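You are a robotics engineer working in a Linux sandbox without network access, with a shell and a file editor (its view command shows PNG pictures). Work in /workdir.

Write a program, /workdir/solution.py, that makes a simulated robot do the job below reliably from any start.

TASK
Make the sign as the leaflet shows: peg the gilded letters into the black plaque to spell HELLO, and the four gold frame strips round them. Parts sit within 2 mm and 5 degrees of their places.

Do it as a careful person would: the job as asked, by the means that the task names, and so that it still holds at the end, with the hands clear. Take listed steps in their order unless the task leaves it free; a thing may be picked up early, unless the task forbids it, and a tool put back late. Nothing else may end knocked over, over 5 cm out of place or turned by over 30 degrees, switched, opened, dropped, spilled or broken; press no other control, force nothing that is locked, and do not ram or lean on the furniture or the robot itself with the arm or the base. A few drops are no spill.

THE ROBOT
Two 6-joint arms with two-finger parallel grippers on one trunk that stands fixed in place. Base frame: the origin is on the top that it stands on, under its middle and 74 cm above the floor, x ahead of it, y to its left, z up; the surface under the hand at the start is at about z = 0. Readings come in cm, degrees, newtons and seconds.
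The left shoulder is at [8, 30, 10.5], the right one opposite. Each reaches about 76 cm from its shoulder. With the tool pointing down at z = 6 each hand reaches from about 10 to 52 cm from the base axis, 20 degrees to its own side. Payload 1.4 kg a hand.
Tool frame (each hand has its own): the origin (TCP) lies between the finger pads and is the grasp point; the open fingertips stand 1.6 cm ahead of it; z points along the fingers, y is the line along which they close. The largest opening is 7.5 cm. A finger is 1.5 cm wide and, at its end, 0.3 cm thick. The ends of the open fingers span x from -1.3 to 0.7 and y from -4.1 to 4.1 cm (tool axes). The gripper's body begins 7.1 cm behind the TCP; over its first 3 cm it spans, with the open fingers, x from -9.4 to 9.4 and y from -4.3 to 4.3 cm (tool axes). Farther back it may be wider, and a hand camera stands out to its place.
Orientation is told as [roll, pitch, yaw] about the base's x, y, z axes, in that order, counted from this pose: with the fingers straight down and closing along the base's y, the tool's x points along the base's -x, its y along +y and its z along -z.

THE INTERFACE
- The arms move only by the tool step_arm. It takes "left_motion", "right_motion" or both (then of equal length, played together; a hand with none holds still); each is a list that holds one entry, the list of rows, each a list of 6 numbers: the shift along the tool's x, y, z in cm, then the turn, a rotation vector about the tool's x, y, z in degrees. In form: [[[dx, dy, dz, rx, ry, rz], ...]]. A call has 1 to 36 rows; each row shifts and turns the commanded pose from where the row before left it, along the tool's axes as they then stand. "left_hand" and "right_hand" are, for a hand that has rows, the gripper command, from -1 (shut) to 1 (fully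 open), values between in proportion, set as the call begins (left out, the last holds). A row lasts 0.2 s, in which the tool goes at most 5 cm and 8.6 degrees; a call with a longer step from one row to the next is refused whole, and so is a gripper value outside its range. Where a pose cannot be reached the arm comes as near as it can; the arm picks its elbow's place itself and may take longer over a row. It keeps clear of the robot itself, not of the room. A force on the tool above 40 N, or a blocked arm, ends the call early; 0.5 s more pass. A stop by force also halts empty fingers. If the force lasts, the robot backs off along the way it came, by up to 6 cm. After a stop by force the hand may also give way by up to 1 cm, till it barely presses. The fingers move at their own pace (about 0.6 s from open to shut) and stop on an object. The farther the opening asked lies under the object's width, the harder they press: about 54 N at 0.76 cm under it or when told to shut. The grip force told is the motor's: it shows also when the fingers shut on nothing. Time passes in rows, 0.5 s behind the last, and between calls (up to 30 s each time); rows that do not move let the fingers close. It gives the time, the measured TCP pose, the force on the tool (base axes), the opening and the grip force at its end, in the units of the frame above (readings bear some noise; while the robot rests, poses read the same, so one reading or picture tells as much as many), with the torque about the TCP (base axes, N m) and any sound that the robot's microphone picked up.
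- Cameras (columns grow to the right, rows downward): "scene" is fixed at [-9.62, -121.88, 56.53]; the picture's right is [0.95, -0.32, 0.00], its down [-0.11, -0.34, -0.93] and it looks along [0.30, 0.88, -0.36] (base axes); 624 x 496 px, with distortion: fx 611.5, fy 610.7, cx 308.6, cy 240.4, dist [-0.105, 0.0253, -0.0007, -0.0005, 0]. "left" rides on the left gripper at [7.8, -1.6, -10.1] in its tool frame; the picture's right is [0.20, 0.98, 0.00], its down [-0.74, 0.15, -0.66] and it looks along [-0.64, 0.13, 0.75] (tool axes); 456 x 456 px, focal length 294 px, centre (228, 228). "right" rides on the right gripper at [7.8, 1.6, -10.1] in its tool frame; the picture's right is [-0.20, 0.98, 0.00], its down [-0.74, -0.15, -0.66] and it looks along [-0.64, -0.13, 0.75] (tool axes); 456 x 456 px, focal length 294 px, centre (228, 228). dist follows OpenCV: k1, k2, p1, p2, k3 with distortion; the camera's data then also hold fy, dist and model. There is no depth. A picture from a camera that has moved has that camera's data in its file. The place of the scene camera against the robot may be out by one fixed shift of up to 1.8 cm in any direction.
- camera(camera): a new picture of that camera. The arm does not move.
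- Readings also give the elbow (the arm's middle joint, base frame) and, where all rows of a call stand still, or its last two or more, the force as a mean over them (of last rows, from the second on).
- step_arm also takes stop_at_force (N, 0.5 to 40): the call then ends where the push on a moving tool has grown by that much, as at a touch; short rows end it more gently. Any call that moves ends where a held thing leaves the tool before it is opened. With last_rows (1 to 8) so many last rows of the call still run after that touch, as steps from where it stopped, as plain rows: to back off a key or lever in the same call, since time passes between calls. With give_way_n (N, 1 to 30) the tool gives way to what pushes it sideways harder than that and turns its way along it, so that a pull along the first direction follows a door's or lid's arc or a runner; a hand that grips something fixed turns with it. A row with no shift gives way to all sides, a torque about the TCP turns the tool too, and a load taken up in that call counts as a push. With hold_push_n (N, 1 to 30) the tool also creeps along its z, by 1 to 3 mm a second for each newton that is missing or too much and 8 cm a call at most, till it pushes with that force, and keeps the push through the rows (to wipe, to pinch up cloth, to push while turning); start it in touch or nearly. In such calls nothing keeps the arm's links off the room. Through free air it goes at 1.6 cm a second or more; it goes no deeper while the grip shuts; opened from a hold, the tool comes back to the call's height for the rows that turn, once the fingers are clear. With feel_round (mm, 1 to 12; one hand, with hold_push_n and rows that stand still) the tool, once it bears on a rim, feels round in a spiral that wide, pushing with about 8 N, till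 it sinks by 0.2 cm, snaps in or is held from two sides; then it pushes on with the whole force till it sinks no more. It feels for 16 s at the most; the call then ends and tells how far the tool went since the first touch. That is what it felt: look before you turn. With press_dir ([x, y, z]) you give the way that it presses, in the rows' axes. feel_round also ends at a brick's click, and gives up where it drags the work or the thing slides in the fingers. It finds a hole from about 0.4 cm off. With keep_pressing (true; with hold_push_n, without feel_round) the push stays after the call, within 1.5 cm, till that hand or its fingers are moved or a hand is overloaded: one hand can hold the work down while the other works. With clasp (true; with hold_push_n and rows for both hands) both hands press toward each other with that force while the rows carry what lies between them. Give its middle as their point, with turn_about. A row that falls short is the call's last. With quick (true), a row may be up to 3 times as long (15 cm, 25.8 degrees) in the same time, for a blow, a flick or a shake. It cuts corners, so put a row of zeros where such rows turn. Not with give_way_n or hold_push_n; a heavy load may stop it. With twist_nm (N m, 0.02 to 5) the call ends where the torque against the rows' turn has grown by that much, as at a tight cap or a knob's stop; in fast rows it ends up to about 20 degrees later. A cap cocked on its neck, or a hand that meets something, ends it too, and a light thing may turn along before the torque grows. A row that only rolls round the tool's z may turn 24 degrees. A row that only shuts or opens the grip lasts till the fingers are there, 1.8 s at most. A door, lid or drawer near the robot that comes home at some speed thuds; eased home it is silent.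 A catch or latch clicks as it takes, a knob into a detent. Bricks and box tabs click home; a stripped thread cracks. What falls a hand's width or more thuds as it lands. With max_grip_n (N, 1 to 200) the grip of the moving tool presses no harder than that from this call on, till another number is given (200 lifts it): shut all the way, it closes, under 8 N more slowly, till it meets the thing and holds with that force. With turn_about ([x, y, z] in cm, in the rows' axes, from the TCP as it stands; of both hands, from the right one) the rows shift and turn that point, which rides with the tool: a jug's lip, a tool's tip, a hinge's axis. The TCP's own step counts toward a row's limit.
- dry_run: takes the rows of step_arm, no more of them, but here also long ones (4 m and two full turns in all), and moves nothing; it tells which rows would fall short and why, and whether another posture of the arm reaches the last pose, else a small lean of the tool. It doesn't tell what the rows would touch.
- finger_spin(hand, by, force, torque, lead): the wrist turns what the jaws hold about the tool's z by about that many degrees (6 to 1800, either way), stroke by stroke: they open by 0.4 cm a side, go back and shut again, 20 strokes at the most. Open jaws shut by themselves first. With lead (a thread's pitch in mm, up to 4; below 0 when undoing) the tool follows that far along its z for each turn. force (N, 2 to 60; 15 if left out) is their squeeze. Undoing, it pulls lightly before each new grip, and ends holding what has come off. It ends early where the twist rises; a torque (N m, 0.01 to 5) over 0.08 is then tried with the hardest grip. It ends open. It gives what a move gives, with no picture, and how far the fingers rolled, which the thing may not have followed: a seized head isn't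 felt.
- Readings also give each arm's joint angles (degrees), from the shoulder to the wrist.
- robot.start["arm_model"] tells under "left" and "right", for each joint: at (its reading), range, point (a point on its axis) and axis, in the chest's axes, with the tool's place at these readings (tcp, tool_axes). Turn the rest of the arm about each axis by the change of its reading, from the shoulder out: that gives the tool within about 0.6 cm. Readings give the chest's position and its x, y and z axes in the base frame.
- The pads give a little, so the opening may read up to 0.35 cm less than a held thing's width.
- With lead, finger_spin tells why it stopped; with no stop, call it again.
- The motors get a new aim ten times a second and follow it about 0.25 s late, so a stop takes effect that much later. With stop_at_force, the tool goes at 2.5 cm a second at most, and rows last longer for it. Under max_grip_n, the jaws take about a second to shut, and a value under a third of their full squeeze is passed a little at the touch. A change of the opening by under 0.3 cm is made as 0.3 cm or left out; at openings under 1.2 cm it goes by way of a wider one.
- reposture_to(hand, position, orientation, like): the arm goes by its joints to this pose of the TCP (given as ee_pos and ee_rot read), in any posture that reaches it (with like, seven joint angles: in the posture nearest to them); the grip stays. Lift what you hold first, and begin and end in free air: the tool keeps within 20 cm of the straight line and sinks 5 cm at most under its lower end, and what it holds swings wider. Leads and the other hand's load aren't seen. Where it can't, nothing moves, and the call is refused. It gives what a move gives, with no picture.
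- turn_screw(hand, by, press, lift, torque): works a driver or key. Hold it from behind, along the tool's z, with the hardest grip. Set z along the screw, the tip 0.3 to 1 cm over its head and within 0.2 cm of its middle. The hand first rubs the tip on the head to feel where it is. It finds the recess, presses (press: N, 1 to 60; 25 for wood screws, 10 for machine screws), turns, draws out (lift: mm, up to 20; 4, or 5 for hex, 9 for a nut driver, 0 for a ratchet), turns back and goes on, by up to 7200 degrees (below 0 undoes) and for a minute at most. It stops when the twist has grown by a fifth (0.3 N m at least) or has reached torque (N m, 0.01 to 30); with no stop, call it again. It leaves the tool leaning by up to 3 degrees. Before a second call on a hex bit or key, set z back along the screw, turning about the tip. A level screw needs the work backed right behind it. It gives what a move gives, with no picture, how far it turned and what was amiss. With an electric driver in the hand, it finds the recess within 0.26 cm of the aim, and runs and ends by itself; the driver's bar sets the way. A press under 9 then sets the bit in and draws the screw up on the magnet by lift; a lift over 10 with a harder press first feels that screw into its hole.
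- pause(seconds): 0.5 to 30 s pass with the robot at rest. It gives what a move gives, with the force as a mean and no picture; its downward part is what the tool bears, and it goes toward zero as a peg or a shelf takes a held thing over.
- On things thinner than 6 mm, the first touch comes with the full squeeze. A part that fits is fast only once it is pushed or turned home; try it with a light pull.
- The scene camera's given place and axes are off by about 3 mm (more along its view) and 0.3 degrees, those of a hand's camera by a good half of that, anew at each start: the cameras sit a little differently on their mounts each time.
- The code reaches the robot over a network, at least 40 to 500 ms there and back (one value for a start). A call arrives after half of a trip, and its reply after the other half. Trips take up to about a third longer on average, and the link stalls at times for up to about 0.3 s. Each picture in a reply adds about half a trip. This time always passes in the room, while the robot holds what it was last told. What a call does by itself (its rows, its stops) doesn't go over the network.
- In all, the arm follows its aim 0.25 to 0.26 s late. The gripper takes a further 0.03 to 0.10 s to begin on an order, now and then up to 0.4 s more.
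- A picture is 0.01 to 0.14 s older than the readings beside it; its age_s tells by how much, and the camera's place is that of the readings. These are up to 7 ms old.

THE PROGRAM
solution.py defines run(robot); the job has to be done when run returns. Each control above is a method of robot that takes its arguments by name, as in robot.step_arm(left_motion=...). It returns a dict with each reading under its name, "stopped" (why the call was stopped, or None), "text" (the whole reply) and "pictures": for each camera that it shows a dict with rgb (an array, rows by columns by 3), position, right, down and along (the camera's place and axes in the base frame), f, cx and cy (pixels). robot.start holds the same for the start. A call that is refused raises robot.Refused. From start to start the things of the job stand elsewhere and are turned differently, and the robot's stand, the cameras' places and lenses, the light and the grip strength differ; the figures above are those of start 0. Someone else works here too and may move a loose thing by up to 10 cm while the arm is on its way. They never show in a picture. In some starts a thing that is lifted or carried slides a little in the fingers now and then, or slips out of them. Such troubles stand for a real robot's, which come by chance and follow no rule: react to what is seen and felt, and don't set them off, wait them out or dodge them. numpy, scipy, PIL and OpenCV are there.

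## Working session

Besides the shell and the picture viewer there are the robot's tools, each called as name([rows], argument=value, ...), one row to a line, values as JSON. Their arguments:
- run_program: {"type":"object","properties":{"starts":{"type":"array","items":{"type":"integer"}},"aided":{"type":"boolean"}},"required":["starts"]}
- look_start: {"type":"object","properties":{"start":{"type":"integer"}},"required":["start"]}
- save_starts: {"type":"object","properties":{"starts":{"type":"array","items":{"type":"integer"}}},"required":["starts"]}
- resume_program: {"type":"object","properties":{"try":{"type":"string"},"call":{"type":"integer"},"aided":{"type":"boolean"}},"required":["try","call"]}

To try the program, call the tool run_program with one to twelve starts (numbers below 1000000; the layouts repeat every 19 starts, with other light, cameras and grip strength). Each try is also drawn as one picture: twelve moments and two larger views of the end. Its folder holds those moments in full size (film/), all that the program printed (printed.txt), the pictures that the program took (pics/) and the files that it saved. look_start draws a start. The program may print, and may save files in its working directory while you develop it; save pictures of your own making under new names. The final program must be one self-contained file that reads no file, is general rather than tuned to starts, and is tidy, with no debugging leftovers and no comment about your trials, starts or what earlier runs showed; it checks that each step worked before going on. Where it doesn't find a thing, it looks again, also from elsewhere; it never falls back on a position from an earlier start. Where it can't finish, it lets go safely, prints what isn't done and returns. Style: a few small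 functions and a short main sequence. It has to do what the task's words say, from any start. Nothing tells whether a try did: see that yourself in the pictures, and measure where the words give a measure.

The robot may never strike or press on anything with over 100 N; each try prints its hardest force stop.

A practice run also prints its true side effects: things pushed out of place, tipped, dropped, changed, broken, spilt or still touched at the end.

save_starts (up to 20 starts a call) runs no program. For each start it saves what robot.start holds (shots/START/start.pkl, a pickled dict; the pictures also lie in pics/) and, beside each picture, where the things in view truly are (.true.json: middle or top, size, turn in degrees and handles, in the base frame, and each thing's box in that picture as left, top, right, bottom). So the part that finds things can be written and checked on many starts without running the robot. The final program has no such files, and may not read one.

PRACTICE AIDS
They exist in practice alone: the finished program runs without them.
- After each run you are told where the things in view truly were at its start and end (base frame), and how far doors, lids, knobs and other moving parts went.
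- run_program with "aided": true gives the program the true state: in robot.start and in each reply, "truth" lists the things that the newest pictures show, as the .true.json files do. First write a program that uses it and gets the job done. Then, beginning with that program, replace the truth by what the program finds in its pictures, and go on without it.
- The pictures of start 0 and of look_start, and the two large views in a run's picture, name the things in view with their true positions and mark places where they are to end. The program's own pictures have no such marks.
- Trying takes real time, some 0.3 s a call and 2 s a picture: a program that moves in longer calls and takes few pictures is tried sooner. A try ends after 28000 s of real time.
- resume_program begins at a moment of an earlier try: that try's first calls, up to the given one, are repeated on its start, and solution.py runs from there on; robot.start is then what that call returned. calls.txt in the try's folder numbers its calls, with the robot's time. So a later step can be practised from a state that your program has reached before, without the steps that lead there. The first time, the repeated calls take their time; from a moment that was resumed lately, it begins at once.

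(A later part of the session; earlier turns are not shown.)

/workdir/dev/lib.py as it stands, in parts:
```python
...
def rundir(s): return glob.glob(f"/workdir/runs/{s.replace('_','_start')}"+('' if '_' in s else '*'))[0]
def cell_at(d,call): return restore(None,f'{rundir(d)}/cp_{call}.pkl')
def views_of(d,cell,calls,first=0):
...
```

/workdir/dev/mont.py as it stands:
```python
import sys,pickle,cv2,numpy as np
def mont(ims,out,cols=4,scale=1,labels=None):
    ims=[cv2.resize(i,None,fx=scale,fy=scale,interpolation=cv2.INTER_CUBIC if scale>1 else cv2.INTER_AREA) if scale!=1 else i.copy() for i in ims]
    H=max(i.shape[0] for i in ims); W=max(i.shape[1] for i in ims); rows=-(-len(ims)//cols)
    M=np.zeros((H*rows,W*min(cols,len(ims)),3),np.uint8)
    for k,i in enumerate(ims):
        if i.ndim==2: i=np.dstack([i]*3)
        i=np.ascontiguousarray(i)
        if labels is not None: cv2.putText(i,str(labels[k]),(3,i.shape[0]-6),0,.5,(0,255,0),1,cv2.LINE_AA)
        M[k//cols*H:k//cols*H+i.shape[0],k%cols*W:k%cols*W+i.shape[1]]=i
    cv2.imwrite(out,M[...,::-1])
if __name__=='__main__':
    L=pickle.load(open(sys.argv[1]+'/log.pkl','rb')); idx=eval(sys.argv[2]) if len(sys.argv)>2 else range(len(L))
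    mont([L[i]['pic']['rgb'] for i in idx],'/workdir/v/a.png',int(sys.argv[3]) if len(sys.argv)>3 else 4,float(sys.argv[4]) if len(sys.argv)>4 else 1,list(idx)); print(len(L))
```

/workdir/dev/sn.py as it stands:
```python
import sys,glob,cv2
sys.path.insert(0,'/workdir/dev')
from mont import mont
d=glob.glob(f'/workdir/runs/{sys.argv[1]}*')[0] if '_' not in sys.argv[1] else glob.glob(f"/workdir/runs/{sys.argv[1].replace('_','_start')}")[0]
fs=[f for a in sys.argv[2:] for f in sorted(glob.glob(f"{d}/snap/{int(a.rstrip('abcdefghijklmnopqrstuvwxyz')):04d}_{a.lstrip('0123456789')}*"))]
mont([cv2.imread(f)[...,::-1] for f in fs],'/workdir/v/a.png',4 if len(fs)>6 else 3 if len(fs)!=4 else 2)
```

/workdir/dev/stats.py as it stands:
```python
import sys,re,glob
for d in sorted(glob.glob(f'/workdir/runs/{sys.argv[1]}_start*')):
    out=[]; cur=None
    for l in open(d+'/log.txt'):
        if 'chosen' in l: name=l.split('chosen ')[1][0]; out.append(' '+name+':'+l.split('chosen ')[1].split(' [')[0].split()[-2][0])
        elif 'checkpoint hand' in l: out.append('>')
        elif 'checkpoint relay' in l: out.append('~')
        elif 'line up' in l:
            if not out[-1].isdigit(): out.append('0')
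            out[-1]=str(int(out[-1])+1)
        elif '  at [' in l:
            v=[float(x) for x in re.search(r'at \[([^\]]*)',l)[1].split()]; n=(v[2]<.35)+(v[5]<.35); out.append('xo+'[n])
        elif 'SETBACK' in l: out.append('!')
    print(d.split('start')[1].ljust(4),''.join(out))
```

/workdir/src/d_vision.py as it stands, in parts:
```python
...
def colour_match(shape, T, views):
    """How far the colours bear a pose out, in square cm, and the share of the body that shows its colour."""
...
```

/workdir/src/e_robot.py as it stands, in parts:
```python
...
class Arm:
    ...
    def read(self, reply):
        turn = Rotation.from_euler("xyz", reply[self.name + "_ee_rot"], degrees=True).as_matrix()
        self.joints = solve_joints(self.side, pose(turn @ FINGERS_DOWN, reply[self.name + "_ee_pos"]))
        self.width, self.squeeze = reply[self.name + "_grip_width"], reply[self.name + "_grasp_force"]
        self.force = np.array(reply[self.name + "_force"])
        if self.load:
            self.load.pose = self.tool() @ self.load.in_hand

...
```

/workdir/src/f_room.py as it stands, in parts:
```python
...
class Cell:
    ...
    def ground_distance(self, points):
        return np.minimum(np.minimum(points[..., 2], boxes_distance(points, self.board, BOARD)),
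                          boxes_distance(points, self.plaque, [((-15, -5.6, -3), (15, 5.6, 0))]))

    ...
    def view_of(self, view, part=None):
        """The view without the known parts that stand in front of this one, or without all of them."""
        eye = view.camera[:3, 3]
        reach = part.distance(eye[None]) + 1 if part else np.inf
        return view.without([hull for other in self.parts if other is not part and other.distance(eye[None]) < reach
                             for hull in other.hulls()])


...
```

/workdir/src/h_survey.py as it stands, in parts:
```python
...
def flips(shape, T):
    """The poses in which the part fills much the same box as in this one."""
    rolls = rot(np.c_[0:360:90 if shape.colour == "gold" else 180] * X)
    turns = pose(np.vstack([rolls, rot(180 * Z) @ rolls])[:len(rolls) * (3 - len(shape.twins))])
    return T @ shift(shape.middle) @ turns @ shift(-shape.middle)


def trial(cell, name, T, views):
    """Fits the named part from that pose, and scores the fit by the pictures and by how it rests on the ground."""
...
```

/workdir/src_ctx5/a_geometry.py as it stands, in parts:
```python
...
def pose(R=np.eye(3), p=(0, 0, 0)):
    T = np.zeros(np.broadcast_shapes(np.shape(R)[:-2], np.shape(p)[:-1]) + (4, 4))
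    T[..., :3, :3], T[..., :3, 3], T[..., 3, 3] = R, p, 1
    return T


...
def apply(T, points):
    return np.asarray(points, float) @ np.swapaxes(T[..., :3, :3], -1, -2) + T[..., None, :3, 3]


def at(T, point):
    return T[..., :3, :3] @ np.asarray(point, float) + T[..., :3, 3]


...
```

```bash
cd /workdir; cat src/j_handle.py src/k_main.py dev/hook.py
```

```text
# ---------------------------------------------------------------------------------------- handling


def go_to(cell, arm, tool):
    """Brings the tool over the parts and down to a pose near them."""
    park(cell, cell.other(arm))
    travel(cell, arm, overhead(arm, tool))
    arm.sweep([arm.joints_for(tool)])


def let_go(arm, width):
    arm.load = None
    arm.open_to(width)
    withdraw(arm, -STANDOFF * arm.tool()[:3, 2])


def sight_part(cell, arm, part, T):
    """The pose of a part that is expected near T, by a picture from where the hand is."""
    view, giver = cell.view_of(arm.look(), part), cell.other(arm)
    view = giver.masked(view, part) if giver.load else view
    slack = (0.2, 0.2, 0.2, 0.3, 0.3, 0.3) if giver.load else (0.15, 0.15, 0.02, 0.2, 0.2, 1.5)
    if part.shape.colour != "gold":
        slack = (0.15, 0.15, 0.1, 1, 1, 1.5)
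    fit = fit_pose(part.shape, T, [view], slack=slack)
    log('sight', untwist(shift(-T[:3, 3]) @ fit.pose @ pose(T[:3, :3].T)), fit.clarity.round(2), round(fit.showing, 2)); snap('sight', view, part.shape, fit.pose)  # DEV
    if not sure(fit) and not giver.load:
        raise Setback(f"the {part.name} is not where it was")
    return fit.pose if sure(fit) else T


def grasp(cell, hold, part):
    """Closes in on the part by sight and grips it."""
    arm, T = hold.arm, part.pose
    try:
        for back in (STANDOFF, 2.3):
            arm.glide(arm.attainable(T @ hold.tool @ shift(-back * Z)))
            T = sight_part(cell, arm, part, T)
        goal = T @ hold.tool
        if arm.glide(goal, 0.7, stop_at_force=18) or arm.settle(goal):
            short = -(inv(goal) @ arm.tool())[2, 3]
            if short > 0.5:
                raise Setback("the fingers met something")
            goal = goal @ shift(-(short + 0.2) * Z)
            arm.settle(goal)
        arm.open_to(0)
        log('gripped', hold.width, arm.width, arm.squeeze, untwist(inv(goal) @ arm.tool()), arm.force)  # DEV
        if abs(arm.width + 0.1 - hold.width) > 0.4:
            raise Setback(f"the fingers missed the {part.name}")
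    except Setback:
        let_go(arm, hold.width + GRIP_ROOM)
        raise
    arm.load, part.in_hand, part.width = part, inv(goal) @ T, arm.width
    part.pose = arm.tool() @ part.in_hand


def check_hold(cell, arm, views=None):
    """Measures how the part sits in the fingers, where it may have slid."""
    part, frame = arm.load, arm.tool() @ shift(Z)
    if arm.width < part.width - 0.6:
        arm.load = None
        raise Setback(f"the {part.name} slipped out of the fingers")
    views = views or [cell.view_of(arm.look(), part)]
    edge_on = part.shape.colour == "gold" and len(views) == 1
    slack = (0.1, 0.05, 0.02, 0.1, 0.3, 1) if edge_on else (0.3, 0.05, 0.15, 0.3, 2, 1)
    starts = part.pose @ shift(np.outer([0, -0.9, 0.9] if len(views) > 1 else [0], X))
    fits = [fit_pose(part.shape, T, views, (4, 3) + FINE, frame, slack, 0.2) for T in starts]
    if not sure(fits[0], 0.1 * (not edge_on)):
        moves = RANDOM.normal(0, 1, (2000, 6)) * (0.2 if edge_on else 0.7, 0, 0.3, 0, 70 / part.shape.length, 0)
        poses = frame @ twist(moves) @ inv(frame) @ part.pose
        scores = rough_scores(part.shape, poses, views, [view.votes(part.shape.colour) for view in views])
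        fits += [fit_pose(part.shape, T, views, WIDE, frame, slack, 0.2) for T in poses[np.argsort(-scores)[:6]]]
    fit = max(fits, key=lambda fit: fit.clarity + 0.2 * fit.showing + 0.015 * (fit is fits[0]))
    log('  in hand', untwist(inv(frame) @ fit.pose @ inv(part.pose) @ frame), fit.clarity.round(2), round(fit.showing, 2)); [snap(f'hand{k}', v, part.shape, fit.pose) for k, v in enumerate(views)]  # DEV
    if not sure(fit):
        put_down(cell, arm)
        raise Setback(f"it is not clear how the {part.name} sits in the fingers")
    part.pose, part.in_hand = fit.pose, inv(arm.tool()) @ fit.pose


def pick(cell, hold, part):
    arm = hold.arm
    arm.open_to(hold.width + GRIP_ROOM)
    go_to(cell, arm, arm.attainable(part.pose @ hold.tool @ shift(-STANDOFF * Z)))
    grasp(cell, hold, part)
    part.seat = None
    withdraw(arm, LIFT * Z)
    check_hold(cell, arm)


def hand_over(cell, giving, taking, T):
    giver, taker, part = giving.arm, taking.arm, giving.arm.load
    park(cell, taker)
    travel(cell, giver, giver.joints_for(T @ giving.tool))
    check_hold(cell, giver)
    if hands_gap(giving._replace(tool=inv(part.in_hand)), taking) < 0.25:
        return
    taker.open_to(taking.width + GRIP_ROOM)
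    travel(cell, taker, taker.joints_for(part.pose @ taking.tool @ shift(-STANDOFF * Z)))
    grasp(cell, taking, part)
    let_go(giver, giving.width + GRIP_ROOM)
    park(cell, giver)
    check_hold(cell, taker)


def put_down(cell, arm, taking=None):
    """Lays what the hand holds on a free spot of the table, as flat as can be and within reach of the taking hold."""
    part = arm.load
    skin = apply(part.in_hand, part.shape.skin[::2])
    load = np.vstack([skin, hand_points(arm.side, OPEN, 3)])
    leans = grid(span(-40, 40, 5), span(-55, 55, 5), [0])
    turns = rot(leans) @ FINGERS_DOWN
    depths = -(turns[:, 2] @ load.T).min(1)
    best = np.argmin(depths + turns[:, 2] @ at(part.in_hand, part.shape.middle) + norm(leans, axis=1) / 150)
    places = grid(span(14, 50, 2), arm.side * span(-8, 52, 4), [depths[best] + 1.5])
    tools = pose(rot(np.c_[0:360:20] * Z) @ turns[best], places[:, None]).reshape(-1, 4, 4)
    margins = joint_margin(solve_joints(arm.side, tools))
    if taking:
        margins = np.minimum(margins, joint_margin(solve_joints(taking.arm.side, tools @ part.in_hand @ taking.tool)))
    tools, margins = tools[margins > 6], margins[margins > 6]
    costs = norm(at(tools @ part.in_hand, part.shape.middle) - 19 * X, axis=1) + 30 / (margins - 5)
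    for tool in tools[np.argsort(costs)]:
        points = apply(tool, load)
        if (boxes_distance(apply(tool, skin) - 1.5 * Z, cell.board, BOARD).min() > 2
                and cell.ground_distance(points - 1.4 * Z).min() > 0 and cell.tall_distance(points).min() > 3
                and all(other.distance(points - Z).min() > 2 for other in cell.parts if other is not part)
                and cell.air_gap(arm, arm.joints_for(tool[None]), alone=True, headroom=-3)[0] > 2):
            go_to(cell, arm, tool)
            arm.glide(over(tool, -1.8), 0.3, stop_at_force=8)
            log('  laid', untwist(part.pose), arm.force)  # DEV
            return let_go(arm, part.width + GRIP_ROOM)
    raise Setback("there is no free spot on the table")


# ----------------------------------------------------------------------------------------- pegging

HOVER = PEG_LENGTH + 0.3


def anchor(cell, view, part, guess, reach=0.7):
    """The plaque's pose as this view has it, by its edges, its holes and the other parts in it."""
    shape = sign_shape([other for other in cell.parts if other is not part])
    view, guess = view.without(part.hulls() if part else [], 4), level(guess)
    frame = shift(view.on_level(view.centre - (0, 100), PLAQUE_TOP))
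    guess = best_shift(shape, guess, view, grid(*[span(-reach, reach, 0.07)] * 2, [0]))
    fit = fit_pose(shape, guess, [view], FINE, frame, (0.2, 0.2, 0.06, 0.2, 0.2, 0.5))
    log('  sign', untwist(inv(frame) @ fit.pose @ inv(cell.plaque) @ frame), fit.clarity.round(2), round(fit.evidence)); snap('sign', view, shape, fit.pose, frame[:3, 3] if part is None else at(part.pose, 0 * Z))  # DEV
    if fit.clarity < 0.3:
        raise Setback("the plaque is not where it was")
    return fit.pose


def anchored(cell, view, part=None):
    """The view, with its camera placed so that the plaque shows where it is known to be."""
    view.camera = cell.plaque @ inv(anchor(cell, view, part, cell.plaque)) @ view.camera
    return view


def peg_misses(part, seat):
    """How far each peg of a part is from where that pose has it, along the pose's axes."""
    return apply(inv(seat) @ part.pose, part.shape.pegs) - part.shape.pegs


def post_helper(cell, arm, seat):
    """Has the other arm watch a strip's seat from the side; returns its camera's pose in the plaque's frame."""
    part = arm.load
    rows = apply(cell.plaque @ over(seat, 1), sections(part.shape))
    with contextlib.suppress(Setback):
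        view = look_at(cell, min(rows, key=lambda row: row[0, 1] * arm.side), [], [cell.other(arm)])
        return inv(anchor(cell, view, part, cell.plaque, 0.3)) @ view.camera


def sight_work(cell, arm, plaque, helper):
    """Measures the held part over the plaque, from the side too if the other arm helps; returns the plaque's pose."""
    part, views = arm.load, [arm.look()]
    plaque = anchor(cell, views[0], part, plaque)
    if helper is not None:
        views.append(cell.other(arm).look())
        views[1].camera = plaque @ helper
        views[1] = arm.masked(views[1], part)
    check_hold(cell, arm, [cell.view_of(view, part) for view in views])
    return plaque


def line_up(cell, arm, seat, plaque, helper):
    """Steers the part by sight to just over its holes; returns the plaque's pose as the arm has it."""
    part, aim = arm.load, plaque
    outward = 0.35 * (part.name == "short strip") * (plaque @ seat)[:3, 1]
    for tolerance in (0.08, 0.1, 0.12, 0.15):
        arm.ease_down(aim @ over(seat, HOVER) @ inv(part.in_hand), outward)
        plaque = sight_work(cell, arm, aim, helper)
        aim, misses = between(aim, plaque, 2)[0], peg_misses(part, plaque @ over(seat, HOVER))
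        log('line up', misses.ravel(), arm.force)  # DEV
        if norm(misses * (1, 1, 0.3), axis=1).max() < tolerance:
            break
    return plaque


def jog(arm, home):
    """Loosens the grip on a strip, nudges it inward and outward so that its pegs drop in, and grips it again."""
    part, local = arm.load, inv(home) @ arm.tool()
    tool = home @ shift((0, -at(local, Z)[1], 0.55 - apply(local, finger_points(arm.width))[:, 2].min())) @ local
    guess = between(part.pose, home, 2)[0]
    arm.open_to(part.width + 0.1 + RELEASE_ROOM)
    for swing in (-0.65, 0.55, 0):
        arm.glide(shift(swing * home[:3, 1]) @ tool, 0.12)
    arm.open_to(0)
    part.pose, part.in_hand = guess, inv(arm.tool()) @ guess


def sink(cell, arm, seat, plaque, helper):
    """Lowers the pegs into their holes, helping them where they just miss; returns whether they are in."""
    part = arm.load
    arm.glide(over(arm.tool(), -0.2 - peg_misses(part, plaque @ seat)[:, 2].mean()), 0.3, stop_at_force=10)
    for attempt in range(3):
        if helper is not None:
            plaque = sight_work(cell, arm, plaque, helper)
        heights = peg_misses(part, plaque @ seat)[:, 2]
        log('  at', peg_misses(part, plaque @ seat).ravel(), arm.force)  # DEV
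        if heights.max() < 0.35 or attempt == 2 or attempt and helper is not None and heights.min() > 0.58:
            return heights.max() < 0.35
        if helper is not None:
            jog(arm, plaque @ seat)
        else:
            arm.play([arm.command], hold_push_n=8, feel_round=4, press_dir=(-arm.tool()[2, :3]).tolist())


def peg_in(cell, arm, seat):
    """Pegs the held part into its seat, pushes it home and lets go. The other arm watches a strip from the side."""
    part = arm.load
    go_to(cell, arm, cell.plaque @ over(seat, 2 * HOVER) @ inv(part.in_hand))
    helper = post_helper(cell, arm, seat) if part.shape.colour == "gold" else None
    plaque = cell.plaque
    for _ in range(3 if helper is None else 6):
        plaque = line_up(cell, arm, seat, sight_work(cell, arm, plaque, helper), helper)
        if sink(cell, arm, seat, plaque, helper):
            park(cell, cell.other(arm))
            arm.glide(over(arm.tool(), -0.8), 0.2, stop_at_force=15)
            log('  pushed', peg_misses(part, plaque @ seat).ravel(), arm.force)  # DEV
            arm.play([arm.joints])
            part.pose = cell.plaque @ seat
            return let_go(arm, part.width + 0.1 + RELEASE_ROOM)
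        arm.glide(over(arm.tool(), 2), 0.5)
    park(cell, cell.other(arm))
    raise Setback(f"the pegs of the {part.name} do not find their holes")


def is_home(cell, part, seat, views):
    """Whether the views show the part flat on the plaque with its pegs in their holes: neither raised nor upside down."""
    def fit_from(T, slack=(0.01, 0.01, 0.1, 0.05, 1, 0.05)):
        return fit_pose(part.shape, seat @ T, views, (3,) + FINE, seat, slack, 0.1)

    seat, views = cell.plaque @ seat, [cell.view_of(view, part) for view in views]
    home = fit_from(pose())
    fits = home, fit_from(shift(0.4 * Z)), fit_from(shift(PEG_LENGTH * Z), (0.2, 0.2, 0.1, 2, 2, 2))
    raised = [fit for fit in fits if apply(inv(seat) @ fit.pose, part.shape.pegs)[:, 2].max() > 0.22 - PEG_LENGTH]
    flipped = [fit_from(pose(rot(180 * axis), THICK * Z)) for axis in (X, Y)]
    log('seated', part.name, *[f'{(apply(inv(seat) @ fit.pose, part.shape.pegs) - part.shape.pegs)[:, 2]} {fit.clarity:.2f} {fit.showing:.2f};' for fit in fits], 'flip', round((home.evidence - max(fit.evidence for fit in flipped)) / len(views), 1))  # DEV
    [snap(f'seated{k}', v, part.shape, home.pose) for k, v in enumerate(views)]  # DEV
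    return (sure(home, 0.1) and all(fit.clarity < home.clarity for fit in raised)
            and all(fit.evidence < home.evidence for fit in flipped))


def check_seated(cell, part, seat, views, arms):
    """Adds views from the side to those of a part that has been pegged in, and gives it its seat if it is home."""
    part.seat = None
    for row in apply(cell.plaque @ seat, sections(part.shape)):
        views = views + [anchored(cell, look_at(cell, row, views, arms), part)]
    if not is_home(cell, part, seat, views):
        raise Setback(f"the {part.name} is not home")
    part.seat = seat
# --------------------------------------------------------------------------------------------- job

PATIENCE = 6
# Besides setbacks: what the arithmetic may raise on pictures that show nothing of what is expected.
TROUBLES = (Setback, ValueError, IndexError, cv2.error)


def loose(cell, name):
    return [part for part in cell.parts if part.name == name and part.seat is None]


def open_seats(cell):
    taken = [part.seat[:3, 3] for part in cell.parts if part.seat is not None]
    return [(name, seat) for name, seat in SEATS if all(norm(seat[:3, 3] - place) > 1 for place in taken)]


def holder(cell):
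    return next((arm for arm in cell.arms if arm.load), None)


def fetch(cell, name, seat):
    """Picks up the loose part of that name that is best to use, leaving its twin a way to the other seat."""
    for _ in range(2):
        if cell.missing():
            survey(cell)
    parts, options = loose(cell, name), []
    later = [other for kind, other in open_seats(cell)[1:] if kind == name]
    for part in parts:
        way = plan_pick(cell, part, seat)
        rest = [plan_pick(cell, twin, other).cost for twin in parts if twin is not part for other in later]
        in_the_way = PLAQUE.distance(apply(inv(cell.plaque), apply(part.pose, part.shape.skin)) * (1, 1, 0)).min() <= 0
        options += [(way.cost + min(sum(rest), 100) - 200 * in_the_way, way.hold, part)] if way.hold else []
    if not options:
        cell.in_work = None
        raise Setback(f"no {name} is in sight and in reach")
    cost, hold, cell.in_work = min(options, key=lambda option: option[0])
    log('chosen', name, hold.arm.name, round(cost, 1), untwist(hold.tool), hold.width, 'part', untwist(cell.in_work.pose))  # DEV
    pick(cell, hold, cell.in_work)


def install(cell, name, seat):
    """Takes a part of that name to the seat, from hand to hand if need be, pegs it in and checks it."""
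    for _ in range(6):
        if holder(cell) is None:
            fetch(cell, name, seat)
        arm, part = holder(cell), cell.in_work
        way = plan(cell, part, seat, [Hold(arm, inv(part.in_hand), part.width + 0.1, 0)])
        if way.seat is not None:
            checkpoint(cell, 'peg')  # DEV
            peg_in(cell, arm, way.seat)
            return check_seated(cell, part, way.seat, [anchored(cell, arm.look(), part)], [arm, cell.other(arm)])
        if way.meeting is not None:
            log('handover', way.taking.arm.name, untwist(way.taking.tool), way.taking.width, untwist(way.meeting), hands_gap(way.hold, way.taking))  # DEV
            checkpoint(cell, 'hand')  # DEV
            hand_over(cell, way.hold, way.taking, way.meeting)
        else:
            checkpoint(cell, 'relay')  # DEV
            put_down(cell, arm, way.taking)
            regroup(cell)
    raise Setback(f"there is no way to the seat with the {name}")


def check_sign(cell):
    """Looks over the finished sign, and more closely at any part that may have come out again."""
    views = []
    for x in (-10, 10, 0):
        views.append(anchored(cell, look_at(cell, apply(cell.plaque, grid([x - 5, x + 5], [-4, 4], [0])), views)))
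    for part in cell.parts:
        if part.seat is not None and not is_home(cell, part, part.seat, views):
            cell.in_work = part
            check_seated(cell, part, part.seat, views[-1:], None)


def regroup(cell):
    """Gets the hands clear and, unless one still holds the part in work, looks for it."""
    for arm in sorted(cell.arms, key=lambda arm: -arm.tool()[2, 3]):
        arm.play([arm.command])
        if arm.load and arm.width < arm.load.width - 0.6:
            arm.load = None
        if arm.load:
            rise(arm)
        else:
            park(cell, arm)
    if holder(cell) is None:
        middle = cell.in_work and cell.in_work.pose[:2, 3]
        cell.forget(lambda part: middle is None or norm(part.pose[:2, 3] - middle) < 12)
        if middle is not None:
            survey(cell, middle, 14)


def make_sign(cell):
    """Does whatever is left to do."""
    if cell.board is None:
        calibrate(cell)
        checkpoint(cell, 'calibrated')  # DEV
    while open_seats(cell):
        checkpoint(cell, open_seats(cell)[0][0])  # DEV
        install(cell, *open_seats(cell)[0])
    checkpoint(cell, 'done')  # DEV
    check_sign(cell)


def stand_clear(cell):
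    for arm in cell.arms:
        with contextlib.suppress(*TROUBLES):
            if arm.load:
                put_down(cell, arm)
        with contextlib.suppress(*TROUBLES):
            park(cell, arm)


def run(robot):
    cell = Cell(robot)
    while cell.patience_used() < PATIENCE and cell.setbacks.total() < 3 * PATIENCE:
        try:
            if cell.setbacks:
                regroup(cell)
            make_sign(cell)
            break
        except TROUBLES as setback:
            log('SETBACK', setback, '' if isinstance(setback, Setback) else traceback.format_exc()); print(_T[1], end=' ')  # DEV
            print("Setback:", setback)
            cell.setbacks[len(SEATS) - len(open_seats(cell))] += 1
    stand_clear(cell)
    left = [name for name, _ in open_seats(cell)]
    print("Not pegged in: " + ", ".join(left) if left else "The sign is made.")


# ---- development only
import pickle, time, traceback, os, glob
np.set_printoptions(precision=2, suppress=True, linewidth=190)
_LOG = open('log.txt', 'w')
_T = [0.0, 0]
RESUME = None
def log(*a): print(f'[{_T[1]} {_T[0]:.0f}]', *a, file=_LOG, flush=True)
def snap(tag, view, shape, T, centre=None):
    os.makedirs('snap', exist_ok=True)
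    half = 80 if shape.length < 8 else 150
    c = np.clip(view.project(at(T, shape.middle) if centre is None else centre).round().astype(int), half, 455 - half); k = 200 / half
    im = np.clip((view.rgb / 255.) ** .7 * 280, 0, 255).astype(np.uint8)[c[1] - half:c[1] + half, c[0] - half:c[0] + half]
    im = cv2.resize(im, (400, 400), interpolation=cv2.INTER_CUBIC)
    for p in visible_edges(shape, T, view)[1]:
        cv2.circle(im, tuple((((p - c + half + .5) * k - .5) * 4).round().astype(int)), 3, (0, 255, 0), -1, cv2.LINE_AA, 2)
    cv2.putText(im, f'{_T[1]} {tag}', (4, 16), 0, .55, (255, 255, 0), 1, cv2.LINE_AA)
    cv2.imwrite(f'snap/{_T[1]:04d}_{tag}.jpg', im[..., ::-1])
def checkpoint(cell, tag):
    log('== checkpoint', tag)
    arms = [{k: v for k, v in a.__dict__.items() if k not in ('robot', 'load')} | {'load': cell.parts.index(a.load) if a.load else None} for a in cell.arms]
    parts = [{k: v for k, v in p.__dict__.items() if k != 'shape'} for p in cell.parts]
    rest = {k: v for k, v in cell.__dict__.items() if k not in ('arms', 'parts', 'in_work')}
    pickle.dump((arms, parts, rest), open(f'cp_{_T[1]}.pkl', 'wb'))
def restore(robot, file):
    arms, parts, rest = pickle.load(open(file, 'rb'))
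    cell = Cell.__new__(Cell); cell.__dict__.update(rest); cell.setbacks = collections.Counter(); cell.parts, cell.arms = [], []
    for p in parts:
        cell.parts.append(Part(p['name'], p['pose'])); cell.parts[-1].__dict__.update(p)
    for a in arms:
        arm = Arm.__new__(Arm); arm.__dict__.update(a); arm.robot = robot; arm.load = None if a['load'] is None else cell.parts[a['load']]; cell.arms.append(arm)
    cell.in_work = next((a.load for a in cell.arms if a.load), None)
    return cell
def resumed(robot):
    if RESUME and robot.start["t"] > 1:
        _T[1] = RESUME[1]
        return restore(robot, f'/workdir/runs/{RESUME[0]}/cp_{RESUME[1]}.pkl')
class Recorder:
    def __init__(s, robot):
        s.robot, s.start, s.Refused = robot, robot.start, robot.Refused
        s.file = open('rec.pkl', 'wb'); s.put('start', {}, robot.start); s.last = robot.start
    def put(s, name, kw, reply):
        reply = dict(reply)
        reply['pictures'] = {c: dict(p, rgb=cv2.imencode('.png', p['rgb'])[1]) for c, p in (reply.get('pictures') or {}).items()}
        pickle.dump((name, kw, reply), s.file); s.file.flush()
    def __getattr__(s, name):
        def call(**kw):
            try: reply = getattr(s.robot, name)(**kw)
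            except s.Refused as e:
                s.put(name, kw, {'refused': str(e)}); log('REFUSED', name, e); raise
            s.put(name, kw, reply); _T[0] = reply.get('t', _T[0]); _T[1] += 1; s.last = reply
            if reply.get('stopped'): log('  stopped:', reply['stopped'])
            if 'feel_round' in kw: log('  felt:', [l for l in reply['text'].split('\n') if 'first touch' in l or 'feel' in l][:2])
            return reply
        return call
_run = run
def run(robot):
    t = time.process_time()
    robot = Recorder(robot); cell = resumed(robot)
    if cell: Cell.__init__ = lambda self, robot: self.__dict__.update(cell.__dict__)
    try: _run(robot)
    except Exception:
        log(traceback.format_exc()); print(traceback.format_exc()[-700:])
    log('cpu', round(time.process_time() - t))
```

```bash
cd /workdir; ls runs | tail -14; grep -n -E "SETBACK|chosen|sight|inspect|in hand|laid|handover|gripped|checkpoint" runs/022_start44/log.txt | awk -F'[][ ]' '{print}' | sed -n '/\[40[0-9] /,/\[6[0-9][0-9] /p' | cut -c1-220 | head -90
```

```text
021_start37
021_start8
022_start19
022_start21
022_start23
022_start24
022_start28
022_start29
022_start30
022_start34
022_start41
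022_start44
022_start54
022_start56
160:[402 715]   in hand [-0.   -0.    0.02 -0.13  0.24  0.03] 0.75 0.9
163:[405 717]   in hand [-0.02 -0.   -0.02 -0.08 -0.32 -0.01] 0.76 0.91
171:[416 734] == checkpoint long strip
172:[416 734] chosen long strip right 4.3 [  0.     0.     2.05   0.   180.     0.  ] 1.2 part [ 39.25 -16.47   1.64  -0.52   0.63 -85.36]
173:[421 741] sight [ 0.   -0.    0.   -0.    0.   -0.79] 0.03 0.0
174:[424 745] SETBACK the long strip is not where it was 
175:[443 773] inspect long strip [ 47.06 -15.51   1.66 -49.36 -73.85  85.  ] 126 [('lo', 120)] 0.7 0.84
176:[443 773] == checkpoint long strip
177:[443 773] chosen long strip left 26.2 [  4.45  -0.95   0.7  -84.92 -35.18  35.18] 1.4 part [ 47.06 -15.51   1.66 -49.36 -73.85  85.  ]
178:[449 789] sight [-0.2  -0.26 -0.    0.07 -0.03  0.29] 0.34 0.69
179:[451 791] sight [-0.18 -0.16  0.02  0.2   0.12 -1.06] 0.29 0.68
180:[454 795] SETBACK the long strip is not where it was 
181:[471 827] inspect long strip [ 45.5  -15.88   2.17 -82.72  65.19 -48.79] 119 [('lo', 118)] 0.72 0.85
182:[475 837] inspect long strip [ 46.83 -15.45   1.89 -49.95 -74.07  84.69] 163 [('lo', 163)] 0.72 0.88
183:[483 850] inspect long strip [ 46.89 -15.46   1.89 -49.73 -73.78  84.88] 280 [('lo', 274)] 0.71 0.85
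184:[483 850] == checkpoint long strip
185:[483 850] chosen long strip left 25.6 [  4.26  -0.76   0.7  -84.92 -35.18  35.18] 1.4 part [ 46.89 -15.46   1.89 -49.73 -73.78  84.88]
186:[489 869] sight [-0.24 -0.1  -0.    0.06 -0.02 -0.2 ] 0.39 0.61
187:[491 870] sight [-0.01 -0.26  0.01  0.02  0.14 -0.29] 0.34 0.69
188:[493 874] gripped 1.4 1.3 53.8 [-0.03  0.06  0.11 -0.23 -0.16 -0.03] [ 3.6 -1.4  3.5]
189:[496 876]   in hand [-0.09  0.05  0.39  0.01  1.77  0.64] 0.1 0.76
191:[499 885]   laid [ 15.9   -0.7    0.95 -75.16 -61.13  62.27] [ 3.1 -2.3 -1.3]
192:[502 889] SETBACK it is not clear how the long strip sits in the fingers 
193:[524 940] inspect long strip [ 14.66  -0.26   0.55 -63.16  76.33 -77.53] 97 [('lo', 93)] 0.6 0.77
194:[524 940] == checkpoint long strip
195:[524 940] chosen long strip left 26.2 [  7.    -1.35   0.7    0.   127.28 127.28] 1.4 part [ 14.66  -0.26   0.55 -63.16  76.33 -77.53]
196:[529 954] sight [ 0.2  -0.    0.   -0.    0.05  0.01] 0.52 0.78
197:[531 955] sight [-0.11  0.02  0.   -0.    0.09 -0.02] 0.58 0.8
198:[533 958] gripped 1.4 1.3 54.0 [-0.03  0.    0.04 -0.08 -0.12  0.1 ] [-0.7  1.7  0.7]
199:[536 961]   in hand [ 0.    0.05 -0.    0.    0.03 -0.11] 0.53 0.0
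200:[539 967]   laid [ 14.12  -1.19   0.46 -73.49  61.68 -61.96] [ 0.1 -1.9  6.6]
201:[542 970] SETBACK it is not clear how the long strip sits in the fingers 
202:[562 1024] inspect long strip [ 14.04  -1.18   0.48 -72.33  60.9  -62.3 ] 114 [('lo', 109)] 0.61 0.78
203:[562 1024] == checkpoint long strip
204:[562 1024] chosen long strip left 24.0 [ -7.    -1.35   0.7    0.   127.28 127.28] 1.4 part [ 14.04  -1.18   0.48 -72.33  60.9  -62.3 ]
205:[567 1034] sight [ 0.12  0.1   0.    0.02  0.11 -0.01] 0.55 0.86
206:[569 1036] sight [-0.02  0.04  0.    0.03  0.15 -0.02] 0.56 0.87
207:[571 1039] gripped 1.4 1.3 54.4 [-0.03  0.02  0.   -0.13 -0.09 -0.38] [ 0.2 -0.1  3.5]
208:[574 1042]   in hand [ 0.    0.04 -0.01  0.    0.1   0.31] 0.54 0.86
209:[574 1042] handover right [   0.35    0.      2.     -0.   -165.     -0.  ] 1.2 [ 14.86  -9.53  15.04  16.02 -59.13 164.46] 0.9602114891956697
210:[574 1042] == checkpoint hand
211:[576 1047]   in hand [ 0.    0.   -0.    0.02  0.04 -0.09] 0.59 0.86
212:[580 1056] sight [ 0.08  0.07 -0.16 -0.08  0.1  -0.15] 0.78 0.68
213:[582 1058] sight [-0.01 -0.03 -0.06 -0.    0.13 -0.09] 0.78 0.73
214:[584 1061] gripped 1.2 1.1 53.4 [-0.05  0.03  0.01  0.25  0.02 -0.16] [0.4 0.1 2.4]
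215:[589 1071]   in hand [-0.04  0.01  0.01  0.02 -0.11  0.01] 0.67 0.76
216:[589 1071] == checkpoint peg
219:[595 1082]   in hand [ 0.11 -0.05  0.09 -0.04  0.19 -0.17] 0.81 0.87
221:[598 1085]   in hand [-0.02 -0.01  0.07  0.03 -0.32 -0.02] 0.83 0.89
224:[601 1087]   in hand [-0.01 -0.    0.02 -0.03 -0.05 -0.01] 0.82 0.88
```

```bash
cd /workdir; python dev/stats.py 022 2>&1 | tail -40; grep -h seated runs/022_start*/log.txt | awk '{print $NF, $4, $5}' | sort -n | head -12
```

```text
19    H:r4+ E:l2x+ L:l>4+ L:l>2x+ O:r3+ l:r4x+ l:r2+ s:r4+ s:r>>3+
21    H:r! H:r4xxx4x+ E:l3+ L:l3x+ L:l>2+ O:r3+ l:r2o+ l:l1+ s:r! s:r>2+ s:r~ s:r2+
23    H:r4xxx4+ E:l1+ L:l2+ L:l>4+ O:l1+ l:l3o+ l:l4+ s:r~ s:l2+ s:r4x+
24    H:l4+ E:l1+ L:l4x+ L:l3+ O:l! O:l>3+ l:l3x+ l:l3o+ s:r>4+ s:r~ s:r1+
28    H:r2+ E:l3+ L:l>4+ L:l>2+ O:l3+ l:r2+ l:r4o+ s:r2+ s:r2+
29    H:l2x+ E:l2x+ L:l2x+ L:l2+ O:l3+ l:l4+ l:l2o+ s:r>2+ s:r1+
30    H:r4x+ E:l>1x+ L:l3x+ L:l>2x+ O:l3+ l:r3+ l:r2+ s:r>2+ s:l>1x+
34    H:l1x+ E:l>1+ L:l1x+ L:l>1+ O:r1x+ l:l3o+ l:l2+ s:r! s:r>3+ s:r3+
41    H:r4+ E:l2x+ L:l2+ L:l4+ O:l1+ l:r3x+ l:r4+ s:r>2x+ s:r>>1x+
44    H:r1+ E:l~ E:r3x+ L:l>2+ L:l>2+ O:r2+ l:r3+ l:r! l:l! l:l! l:l! l:l>2+ s:r>1+ s:r1+
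54    H:r>3x+ E:l1x+ L:l4x+ L:r3+ O:r2+ l:r4+ l:r~ l:r2+ s:l3x+ s:r2+
56    H:r1+ E:l~ E:r! E:r1x+ L:l4x+ L:l>3+ O:l3+ l:r3+ l:r3+ s:r3x+ s:r2+
0.9 short strip
1.1 short strip
1.2 short strip
1.3 O [-0.01
1.3 short strip
1.3 short strip
1.3 short strip
1.3 short strip
1.3 short strip
1.4 short strip
1.4 short strip
1.4 short strip
```

```bash
cd /workdir; ls runs/022_start44/snap | awk -F_ '$1>=416 && $1<=545' | tr '\n' ' '; python dev/sn.py 022_44 421 443 449 451 489 491 496 536
```

```text
0416_seated0.jpg 0416_seated1.jpg 0416_seated2.jpg 0416_sign.jpg 0421_sight.jpg 0443_inspect0.jpg 0443_inspect1.jpg 0443_inspect2.jpg 0443_inspect3.jpg 0449_sight.jpg 0451_sight.jpg 0483_inspect0.jpg 0483_inspect1.jpg 0483_inspect2.jpg 0483_inspect3.jpg 0483_inspect4.jpg 0483_inspect5.jpg 0483_inspect6.jpg 0483_inspect7.jpg 0483_inspect8.jpg 0483_inspect9.jpg 0489_sight.jpg 0491_sight.jpg 0496_hand0.jpg 0524_inspect0.jpg 0524_inspect1.jpg 0524_inspect2.jpg 0524_inspect3.jpg 0529_sight.jpg 0531_sight.jpg 0536_hand0.jpg 
```

View /workdir/v/a.png

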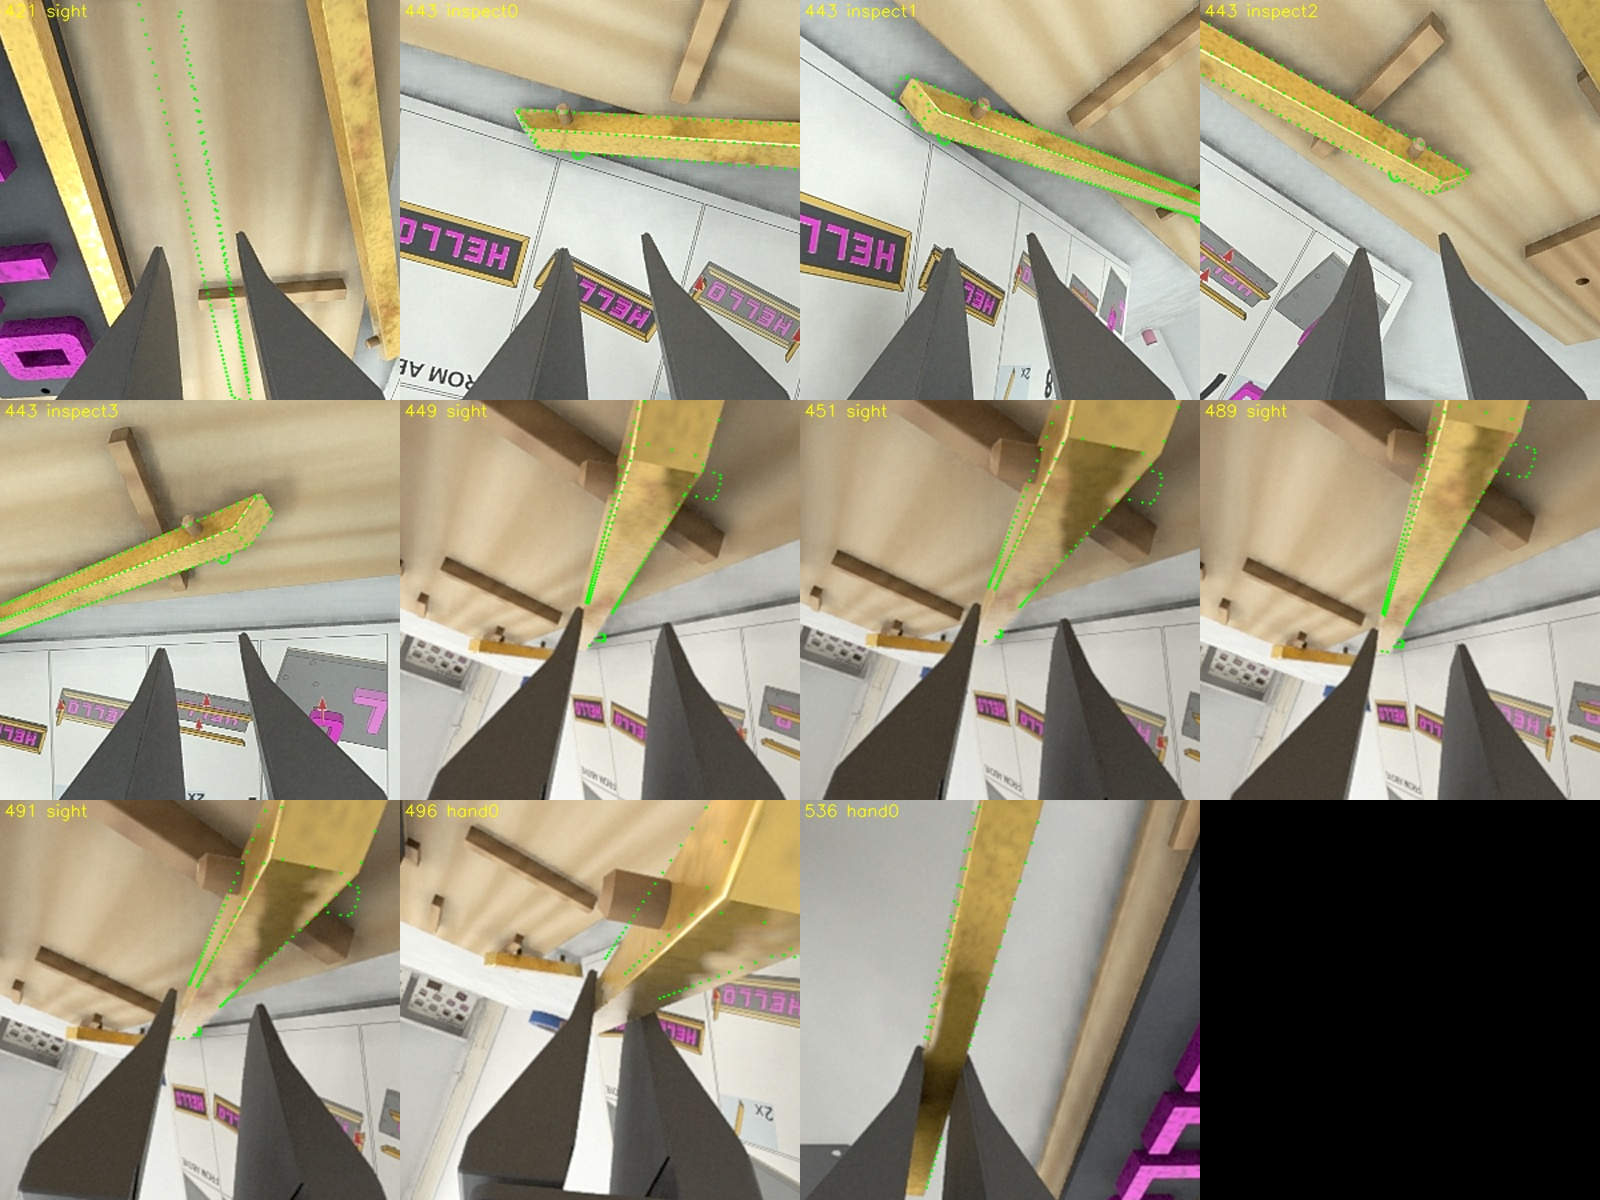

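```bash
cd /workdir; cat dev/lib.py; cat dev/t57.py; cat dev/ed.py; ls runs/022_start44/cp_*
```

```text
import glob,pickle,sys,time
sys.path.insert(0,'/workdir/dev')
exec(compile(''.join(open(f).read() for f in sorted(glob.glob('/workdir/src/*.py'))),'sol','exec'))
from mont import mont
np.set_printoptions(precision=2,suppress=True,linewidth=250)
def overlay(view,items,scale=3,half=55,centre=None):
    sh,T=items[0]; c=view.project(at(T,sh.middle) if centre is None else centre).round().astype(int); c=np.clip(c,half,455-half)
    im=cv2.resize(np.clip((view.rgb/255.)**.75*280,0,255).astype(np.uint8)[c[1]-half:c[1]+half,c[0]-half:c[0]+half],None,fx=scale,fy=scale,interpolation=cv2.INTER_CUBIC)
    for sh,T in items:
        for p in visible_edges(sh,T,view)[1]:
            cv2.circle(im,tuple((((p-c+half+.5)*scale-.5)*4).round().astype(int)),3,(0,255,0),-1,cv2.LINE_AA,2)
    return im

def log(*a): print(*a)
def records(d):
    f=open(d+'/rec.pkl','rb'); out=[]
    while True:
        try: out.append(pickle.load(f))
        except EOFError: return out
def decoded(r):
    return dict(r,pictures={c:dict(p,rgb=cv2.imdecode(p['rgb'],1)) for c,p in r['pictures'].items()})
class Diverged(BaseException): pass
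class Replay:
    class Refused(Exception): pass
    def __init__(s,d,stop=10**9): s.R=records(d); s.start=decoded(s.R[0][2]); s.k=0; s.stop=stop; s.last=s.start
    def __getattr__(s,name):
        def call(**kw):
            s.k+=1
            if s.k>=min(len(s.R),s.stop) or s.R[s.k][0]!=name: raise Diverged(s.k)
            r=s.R[s.k][2]
            if 'refused' in r: raise s.Refused(r['refused'])
            s.last=decoded(r); return s.last
        return call
def unplain(x):
    if isinstance(x,tuple) and x[0]=='view':
        v=View.__new__(View); v.__dict__.update(x[1]); return v
    return [unplain(y) for y in x] if isinstance(x,list) else x
def kept(f): return unplain(pickle.load(open(f,'rb')))
def dataset(d):
    R=records(d)
    def mk(x):
        if isinstance(x,tuple) and x[0]=='view':
            x=x[1]; v=View(decoded(R[x['call']][2])['pictures'][x['arm']],x['camera'],x['tool'],x['width'],x['white']); v.arm=x['arm']; return v
        return [mk(y) for y in x] if isinstance(x,list) else x
    S,out,truth=mk(pickle.load(open(d+'/views.pkl','rb')))
    return S,out,truth,pickle.load(open(d+'/cal.pkl','rb'))[2]
def bright(v): return np.clip((v.rgb/255.)**.75*280,0,255).astype(np.uint8)
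def true_frame(truth,P):
    t=[t for t in truth if 'plaque' in t['name']][0]
    return P@inv(pose(rot(t['yaw']*Z),(*t['centre'][:2],2.4)))
def snap(*a): pass
def checkpoint(*a): pass
_h=open('/workdir/dev/hook.py').read(); exec(_h[_h.index('def restore'):_h.index('def resumed')])
def rundir(s): return glob.glob(f"/workdir/runs/{s.replace('_','_start')}"+('' if '_' in s else '*'))[0]
def cell_at(d,call): return restore(None,f'{rundir(d)}/cp_{call}.pkl')
def views_of(d,cell,calls,first=0):
    out={}; calls=set(calls); cell=copy.deepcopy(cell); k=first
    for a in cell.arms: a.load=None
    for name,kw,r in records(rundir(d))[1:]:
        if 'refused' in r: continue
        k+=1
        if name=='camera':
            if k in calls:
                a=cell.arms[kw['camera']=='right']; t=a.tool(); out[k]=View(decoded(r)['pictures'][a.name],t@a.camera(),t,a.width,a.white); out[k].arm=a.name
        else: cell.arms['right_motion' in kw].read(r)
    return out
exec(open('/workdir/dev/lib.py').read())
import os
rng=np.random.default_rng(int(os.environ.get('SEED',0)))
for tag in sys.argv[1:]:
    cp,items=pickle.load(open(f'/workdir/v/insp_{tag}.pkl','rb')); c=cell_at(tag,cp); t0=time.time(); leads_=[]
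    for _,call,name,x,score,vs in items:
        views=[View(p,cam,tool,7.5,c.arms[a=='right'].white) for p,cam,tool,a in vs]
        T0=twist(x); sh=SHAPES[name]; mid=at(T0,sh.patches.mean(0))
        yaw=np.degrees(np.arctan2(T0[1,0],T0[0,0]))+rng.normal(0,2 if 'short' in name else .7) if 'strip' in name else 0
        T=pose(rot(yaw*Z),np.r_[mid[:2]+rng.normal(0,.5,2),2])
        (s,n,f),*o=recognise(c,[name] if 'strip' in name else 'HELO',T,views)
        same=n==name and min(norm(rotvec(inv(f.pose@tw)@T0)) for tw in sh.twins)<15
        lead=(s-o[0][0])/len(views); leads_.append(round(float(lead),1))
        if not same or s<score-4 or lead<(.7 if 'strip' in name else 2): print(tag,call,name,score,'->',n,round(s),same,untwist(f.pose).round(1),[(a[:2],round(b)) for b,a,_ in o[:2]],round(f.clarity,2),round(f.showing,2),len(views),flush=True)
    print(tag,len(items),'min lead',min(leads_),round((time.time()-t0)/len(items),1),'s each',flush=True)
def sub(f, a, b):
    import glob
    f=glob.glob(f'/workdir/src/{f}_*.py')[0] if len(f)==1 else f
    s=open(f).read(); assert s.count(a)==1,(f,a,s.count(a)); open(f,'w').write(s.replace(a,b))
def cut(f, a, b, new):
    import glob
    f=glob.glob(f'/workdir/src/{f}_*.py')[0]
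    s=open(f).read(); i=s.index(a); j=s.index(b,i+1) if b else len(s); open(f,'w').write(s[:i]+new+s[j:])
runs/022_start44/cp_168.pkl
runs/022_start44/cp_182.pkl
runs/022_start44/cp_195.pkl
runs/022_start44/cp_238.pkl
runs/022_start44/cp_257.pkl
runs/022_start44/cp_270.pkl
runs/022_start44/cp_286.pkl
runs/022_start44/cp_302.pkl
runs/022_start44/cp_315.pkl
runs/022_start44/cp_330.pkl
runs/022_start44/cp_346.pkl
runs/022_start44/cp_358.pkl
runs/022_start44/cp_374.pkl
runs/022_start44/cp_387.pkl
runs/022_start44/cp_416.pkl
runs/022_start44/cp_443.pkl
runs/022_start44/cp_483.pkl
runs/022_start44/cp_524.pkl
runs/022_start44/cp_562.pkl
runs/022_start44/cp_574.pkl
runs/022_start44/cp_58.pkl
runs/022_start44/cp_589.pkl
runs/022_start44/cp_615.pkl
runs/022_start44/cp_627.pkl
runs/022_start44/cp_643.pkl
runs/022_start44/cp_664.pkl
runs/022_start44/cp_678.pkl
runs/022_start44/cp_699.pkl
```

```bash
cd /workdir; cat > dev/t60.py <<'E'
exec(open('/workdir/dev/lib.py').read())
tag='022_44'; c=cell_at(tag,443); c2=cell_at(tag,483)
vs=views_of(rundir(tag),c,range(425,484))
print(sorted(vs))
part=[p for p in c.parts if p.name=='long strip' and p.seat is None][0]
c.parts.remove(part)
keys=sorted(vs); first=[k for k in keys if k<=443][-4:]; later=[k for k in keys if k>460][-10:]
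pickle.dump(([vs[k].__dict__ for k in first],[vs[k].__dict__ for k in later]),open('/workdir/v/s44.pkl','wb'))
for ks in (first,later):
    views=[c.view_of(vs[k]) for k in ks]
    for T in flips(part.shape,part.pose):
        s,n,f=trial(c,'long strip',T,views)
        skin=apply(f.pose,part.shape.skin)
        print(round(s,1),round(f.evidence,1),f.clarity.round(2),round(f.showing,2),np.round(colour_match(part.shape,f.pose,views),1),'z',f.pose[:3,2],'y',f.pose[:3,1],at(f.pose,part.shape.middle),'gd',c.ground_distance(skin).min().round(2))
    print()
E
python dev/t60.py
```

```text
Traceback (most recent call last):
  File "/workdir/dev/t60.py", line 3, in <module>
    vs=views_of(rundir(tag),c,range(425,484))
  File "<string>", line 59, in views_of
  File "<string>", line 54, in rundir
IndexError: list index out of range
```

```bash
cd /workdir; sed -i 's/views_of(rundir(tag),/views_of(tag,/' dev/t60.py; python dev/t60.py
```

```text
[429, 431, 433, 435, 437, 439, 441, 443, 449, 451, 459, 461, 463, 465, 467, 469, 471, 473, 475, 477, 479, 481, 483]
125.6 126.8 0.69 0.84 [92.2  0.8] z [-0.93 -0.3   0.19] y [-0.21  0.01 -0.98] [ 46.54 -15.82   1.66] gd -0.38
105.4 125.7 0.69 0.84 [92.1  0.8] z [ 0.07 -0.07  1.  ] y [-0.95 -0.31  0.05] [ 46.33 -15.45   1.79] gd -0.76
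104.0 113.9 0.61 0.85 [82.9  0.8] z [ 0.93  0.31 -0.19] y [ 0.21 -0.02  0.98] [ 46.55 -15.51   1.52] gd -0.48
93.3 107.4 0.58 0.84 [79.   0.8] z [-0.08  0.07 -0.99] y [ 0.95  0.31 -0.06] [ 46.48 -15.73   1.65] gd -0.55
119.8 123.4 0.68 0.83 [90.1  0.8] z [-0.93 -0.31  0.19] y [ 0.21 -0.02  0.98] [ 46.43 -15.41   1.66] gd -0.36
102.4 110.8 0.61 0.84 [79.9  0.8] z [-0.08  0.07 -0.99] y [-0.95 -0.31  0.06] [ 46.39 -15.55   1.73] gd -0.45
120.4 120.4 0.66 0.85 [85.1  0.8] z [ 0.93  0.3  -0.2 ] y [-0.21  0.01 -0.98] [ 46.48 -15.75   1.72] gd -0.25
104.1 122.5 0.66 0.84 [90.3  0.8] z [ 0.07 -0.06  1.  ] y [ 0.95  0.3  -0.05] [ 46.42 -15.76   1.76] gd -0.72

279.9 279.9 0.71 0.85 [206.7   0.8] z [-0.93 -0.3   0.19] y [-0.2   0.01 -0.98] [ 46.23 -15.67   2.03] gd -0.12
262.4 262.4 0.62 0.86 [209.6   0.9] z [ 0.08 -0.05  1.  ] y [-0.95 -0.29  0.06] [ 46.21 -15.77   2.11] gd -0.23
263.5 263.5 0.68 0.85 [191.9   0.8] z [ 0.93  0.3  -0.19] y [ 0.21 -0.01  0.98] [ 46.24 -15.73   2.06] gd -0.11
225.0 225.0 0.54 0.86 [176.3   0.8] z [-0.09  0.04 -0.99] y [ 0.95  0.29 -0.08] [ 46.21 -15.7    2.09] gd -0.13
271.5 271.5 0.69 0.84 [202.6   0.8] z [-0.93 -0.3   0.19] y [ 0.2  -0.01  0.98] [ 46.29 -15.84   2.01] gd -0.13
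231.0 231.0 0.55 0.86 [179.3   0.8] z [-0.1   0.04 -0.99] y [-0.95 -0.3   0.09] [ 46.26 -15.77   2.06] gd -0.13
271.9 271.9 0.69 0.86 [196.2   0.9] z [ 0.93  0.3  -0.2 ] y [-0.21  0.01 -0.98] [ 46.22 -15.76   2.1 ] gd -0.06
258.1 258.1 0.6 0.86 [206.6   0.8] z [ 0.08 -0.05  1.  ] y [ 0.95  0.29 -0.06] [ 46.21 -15.74   2.09] gd -0.24
```

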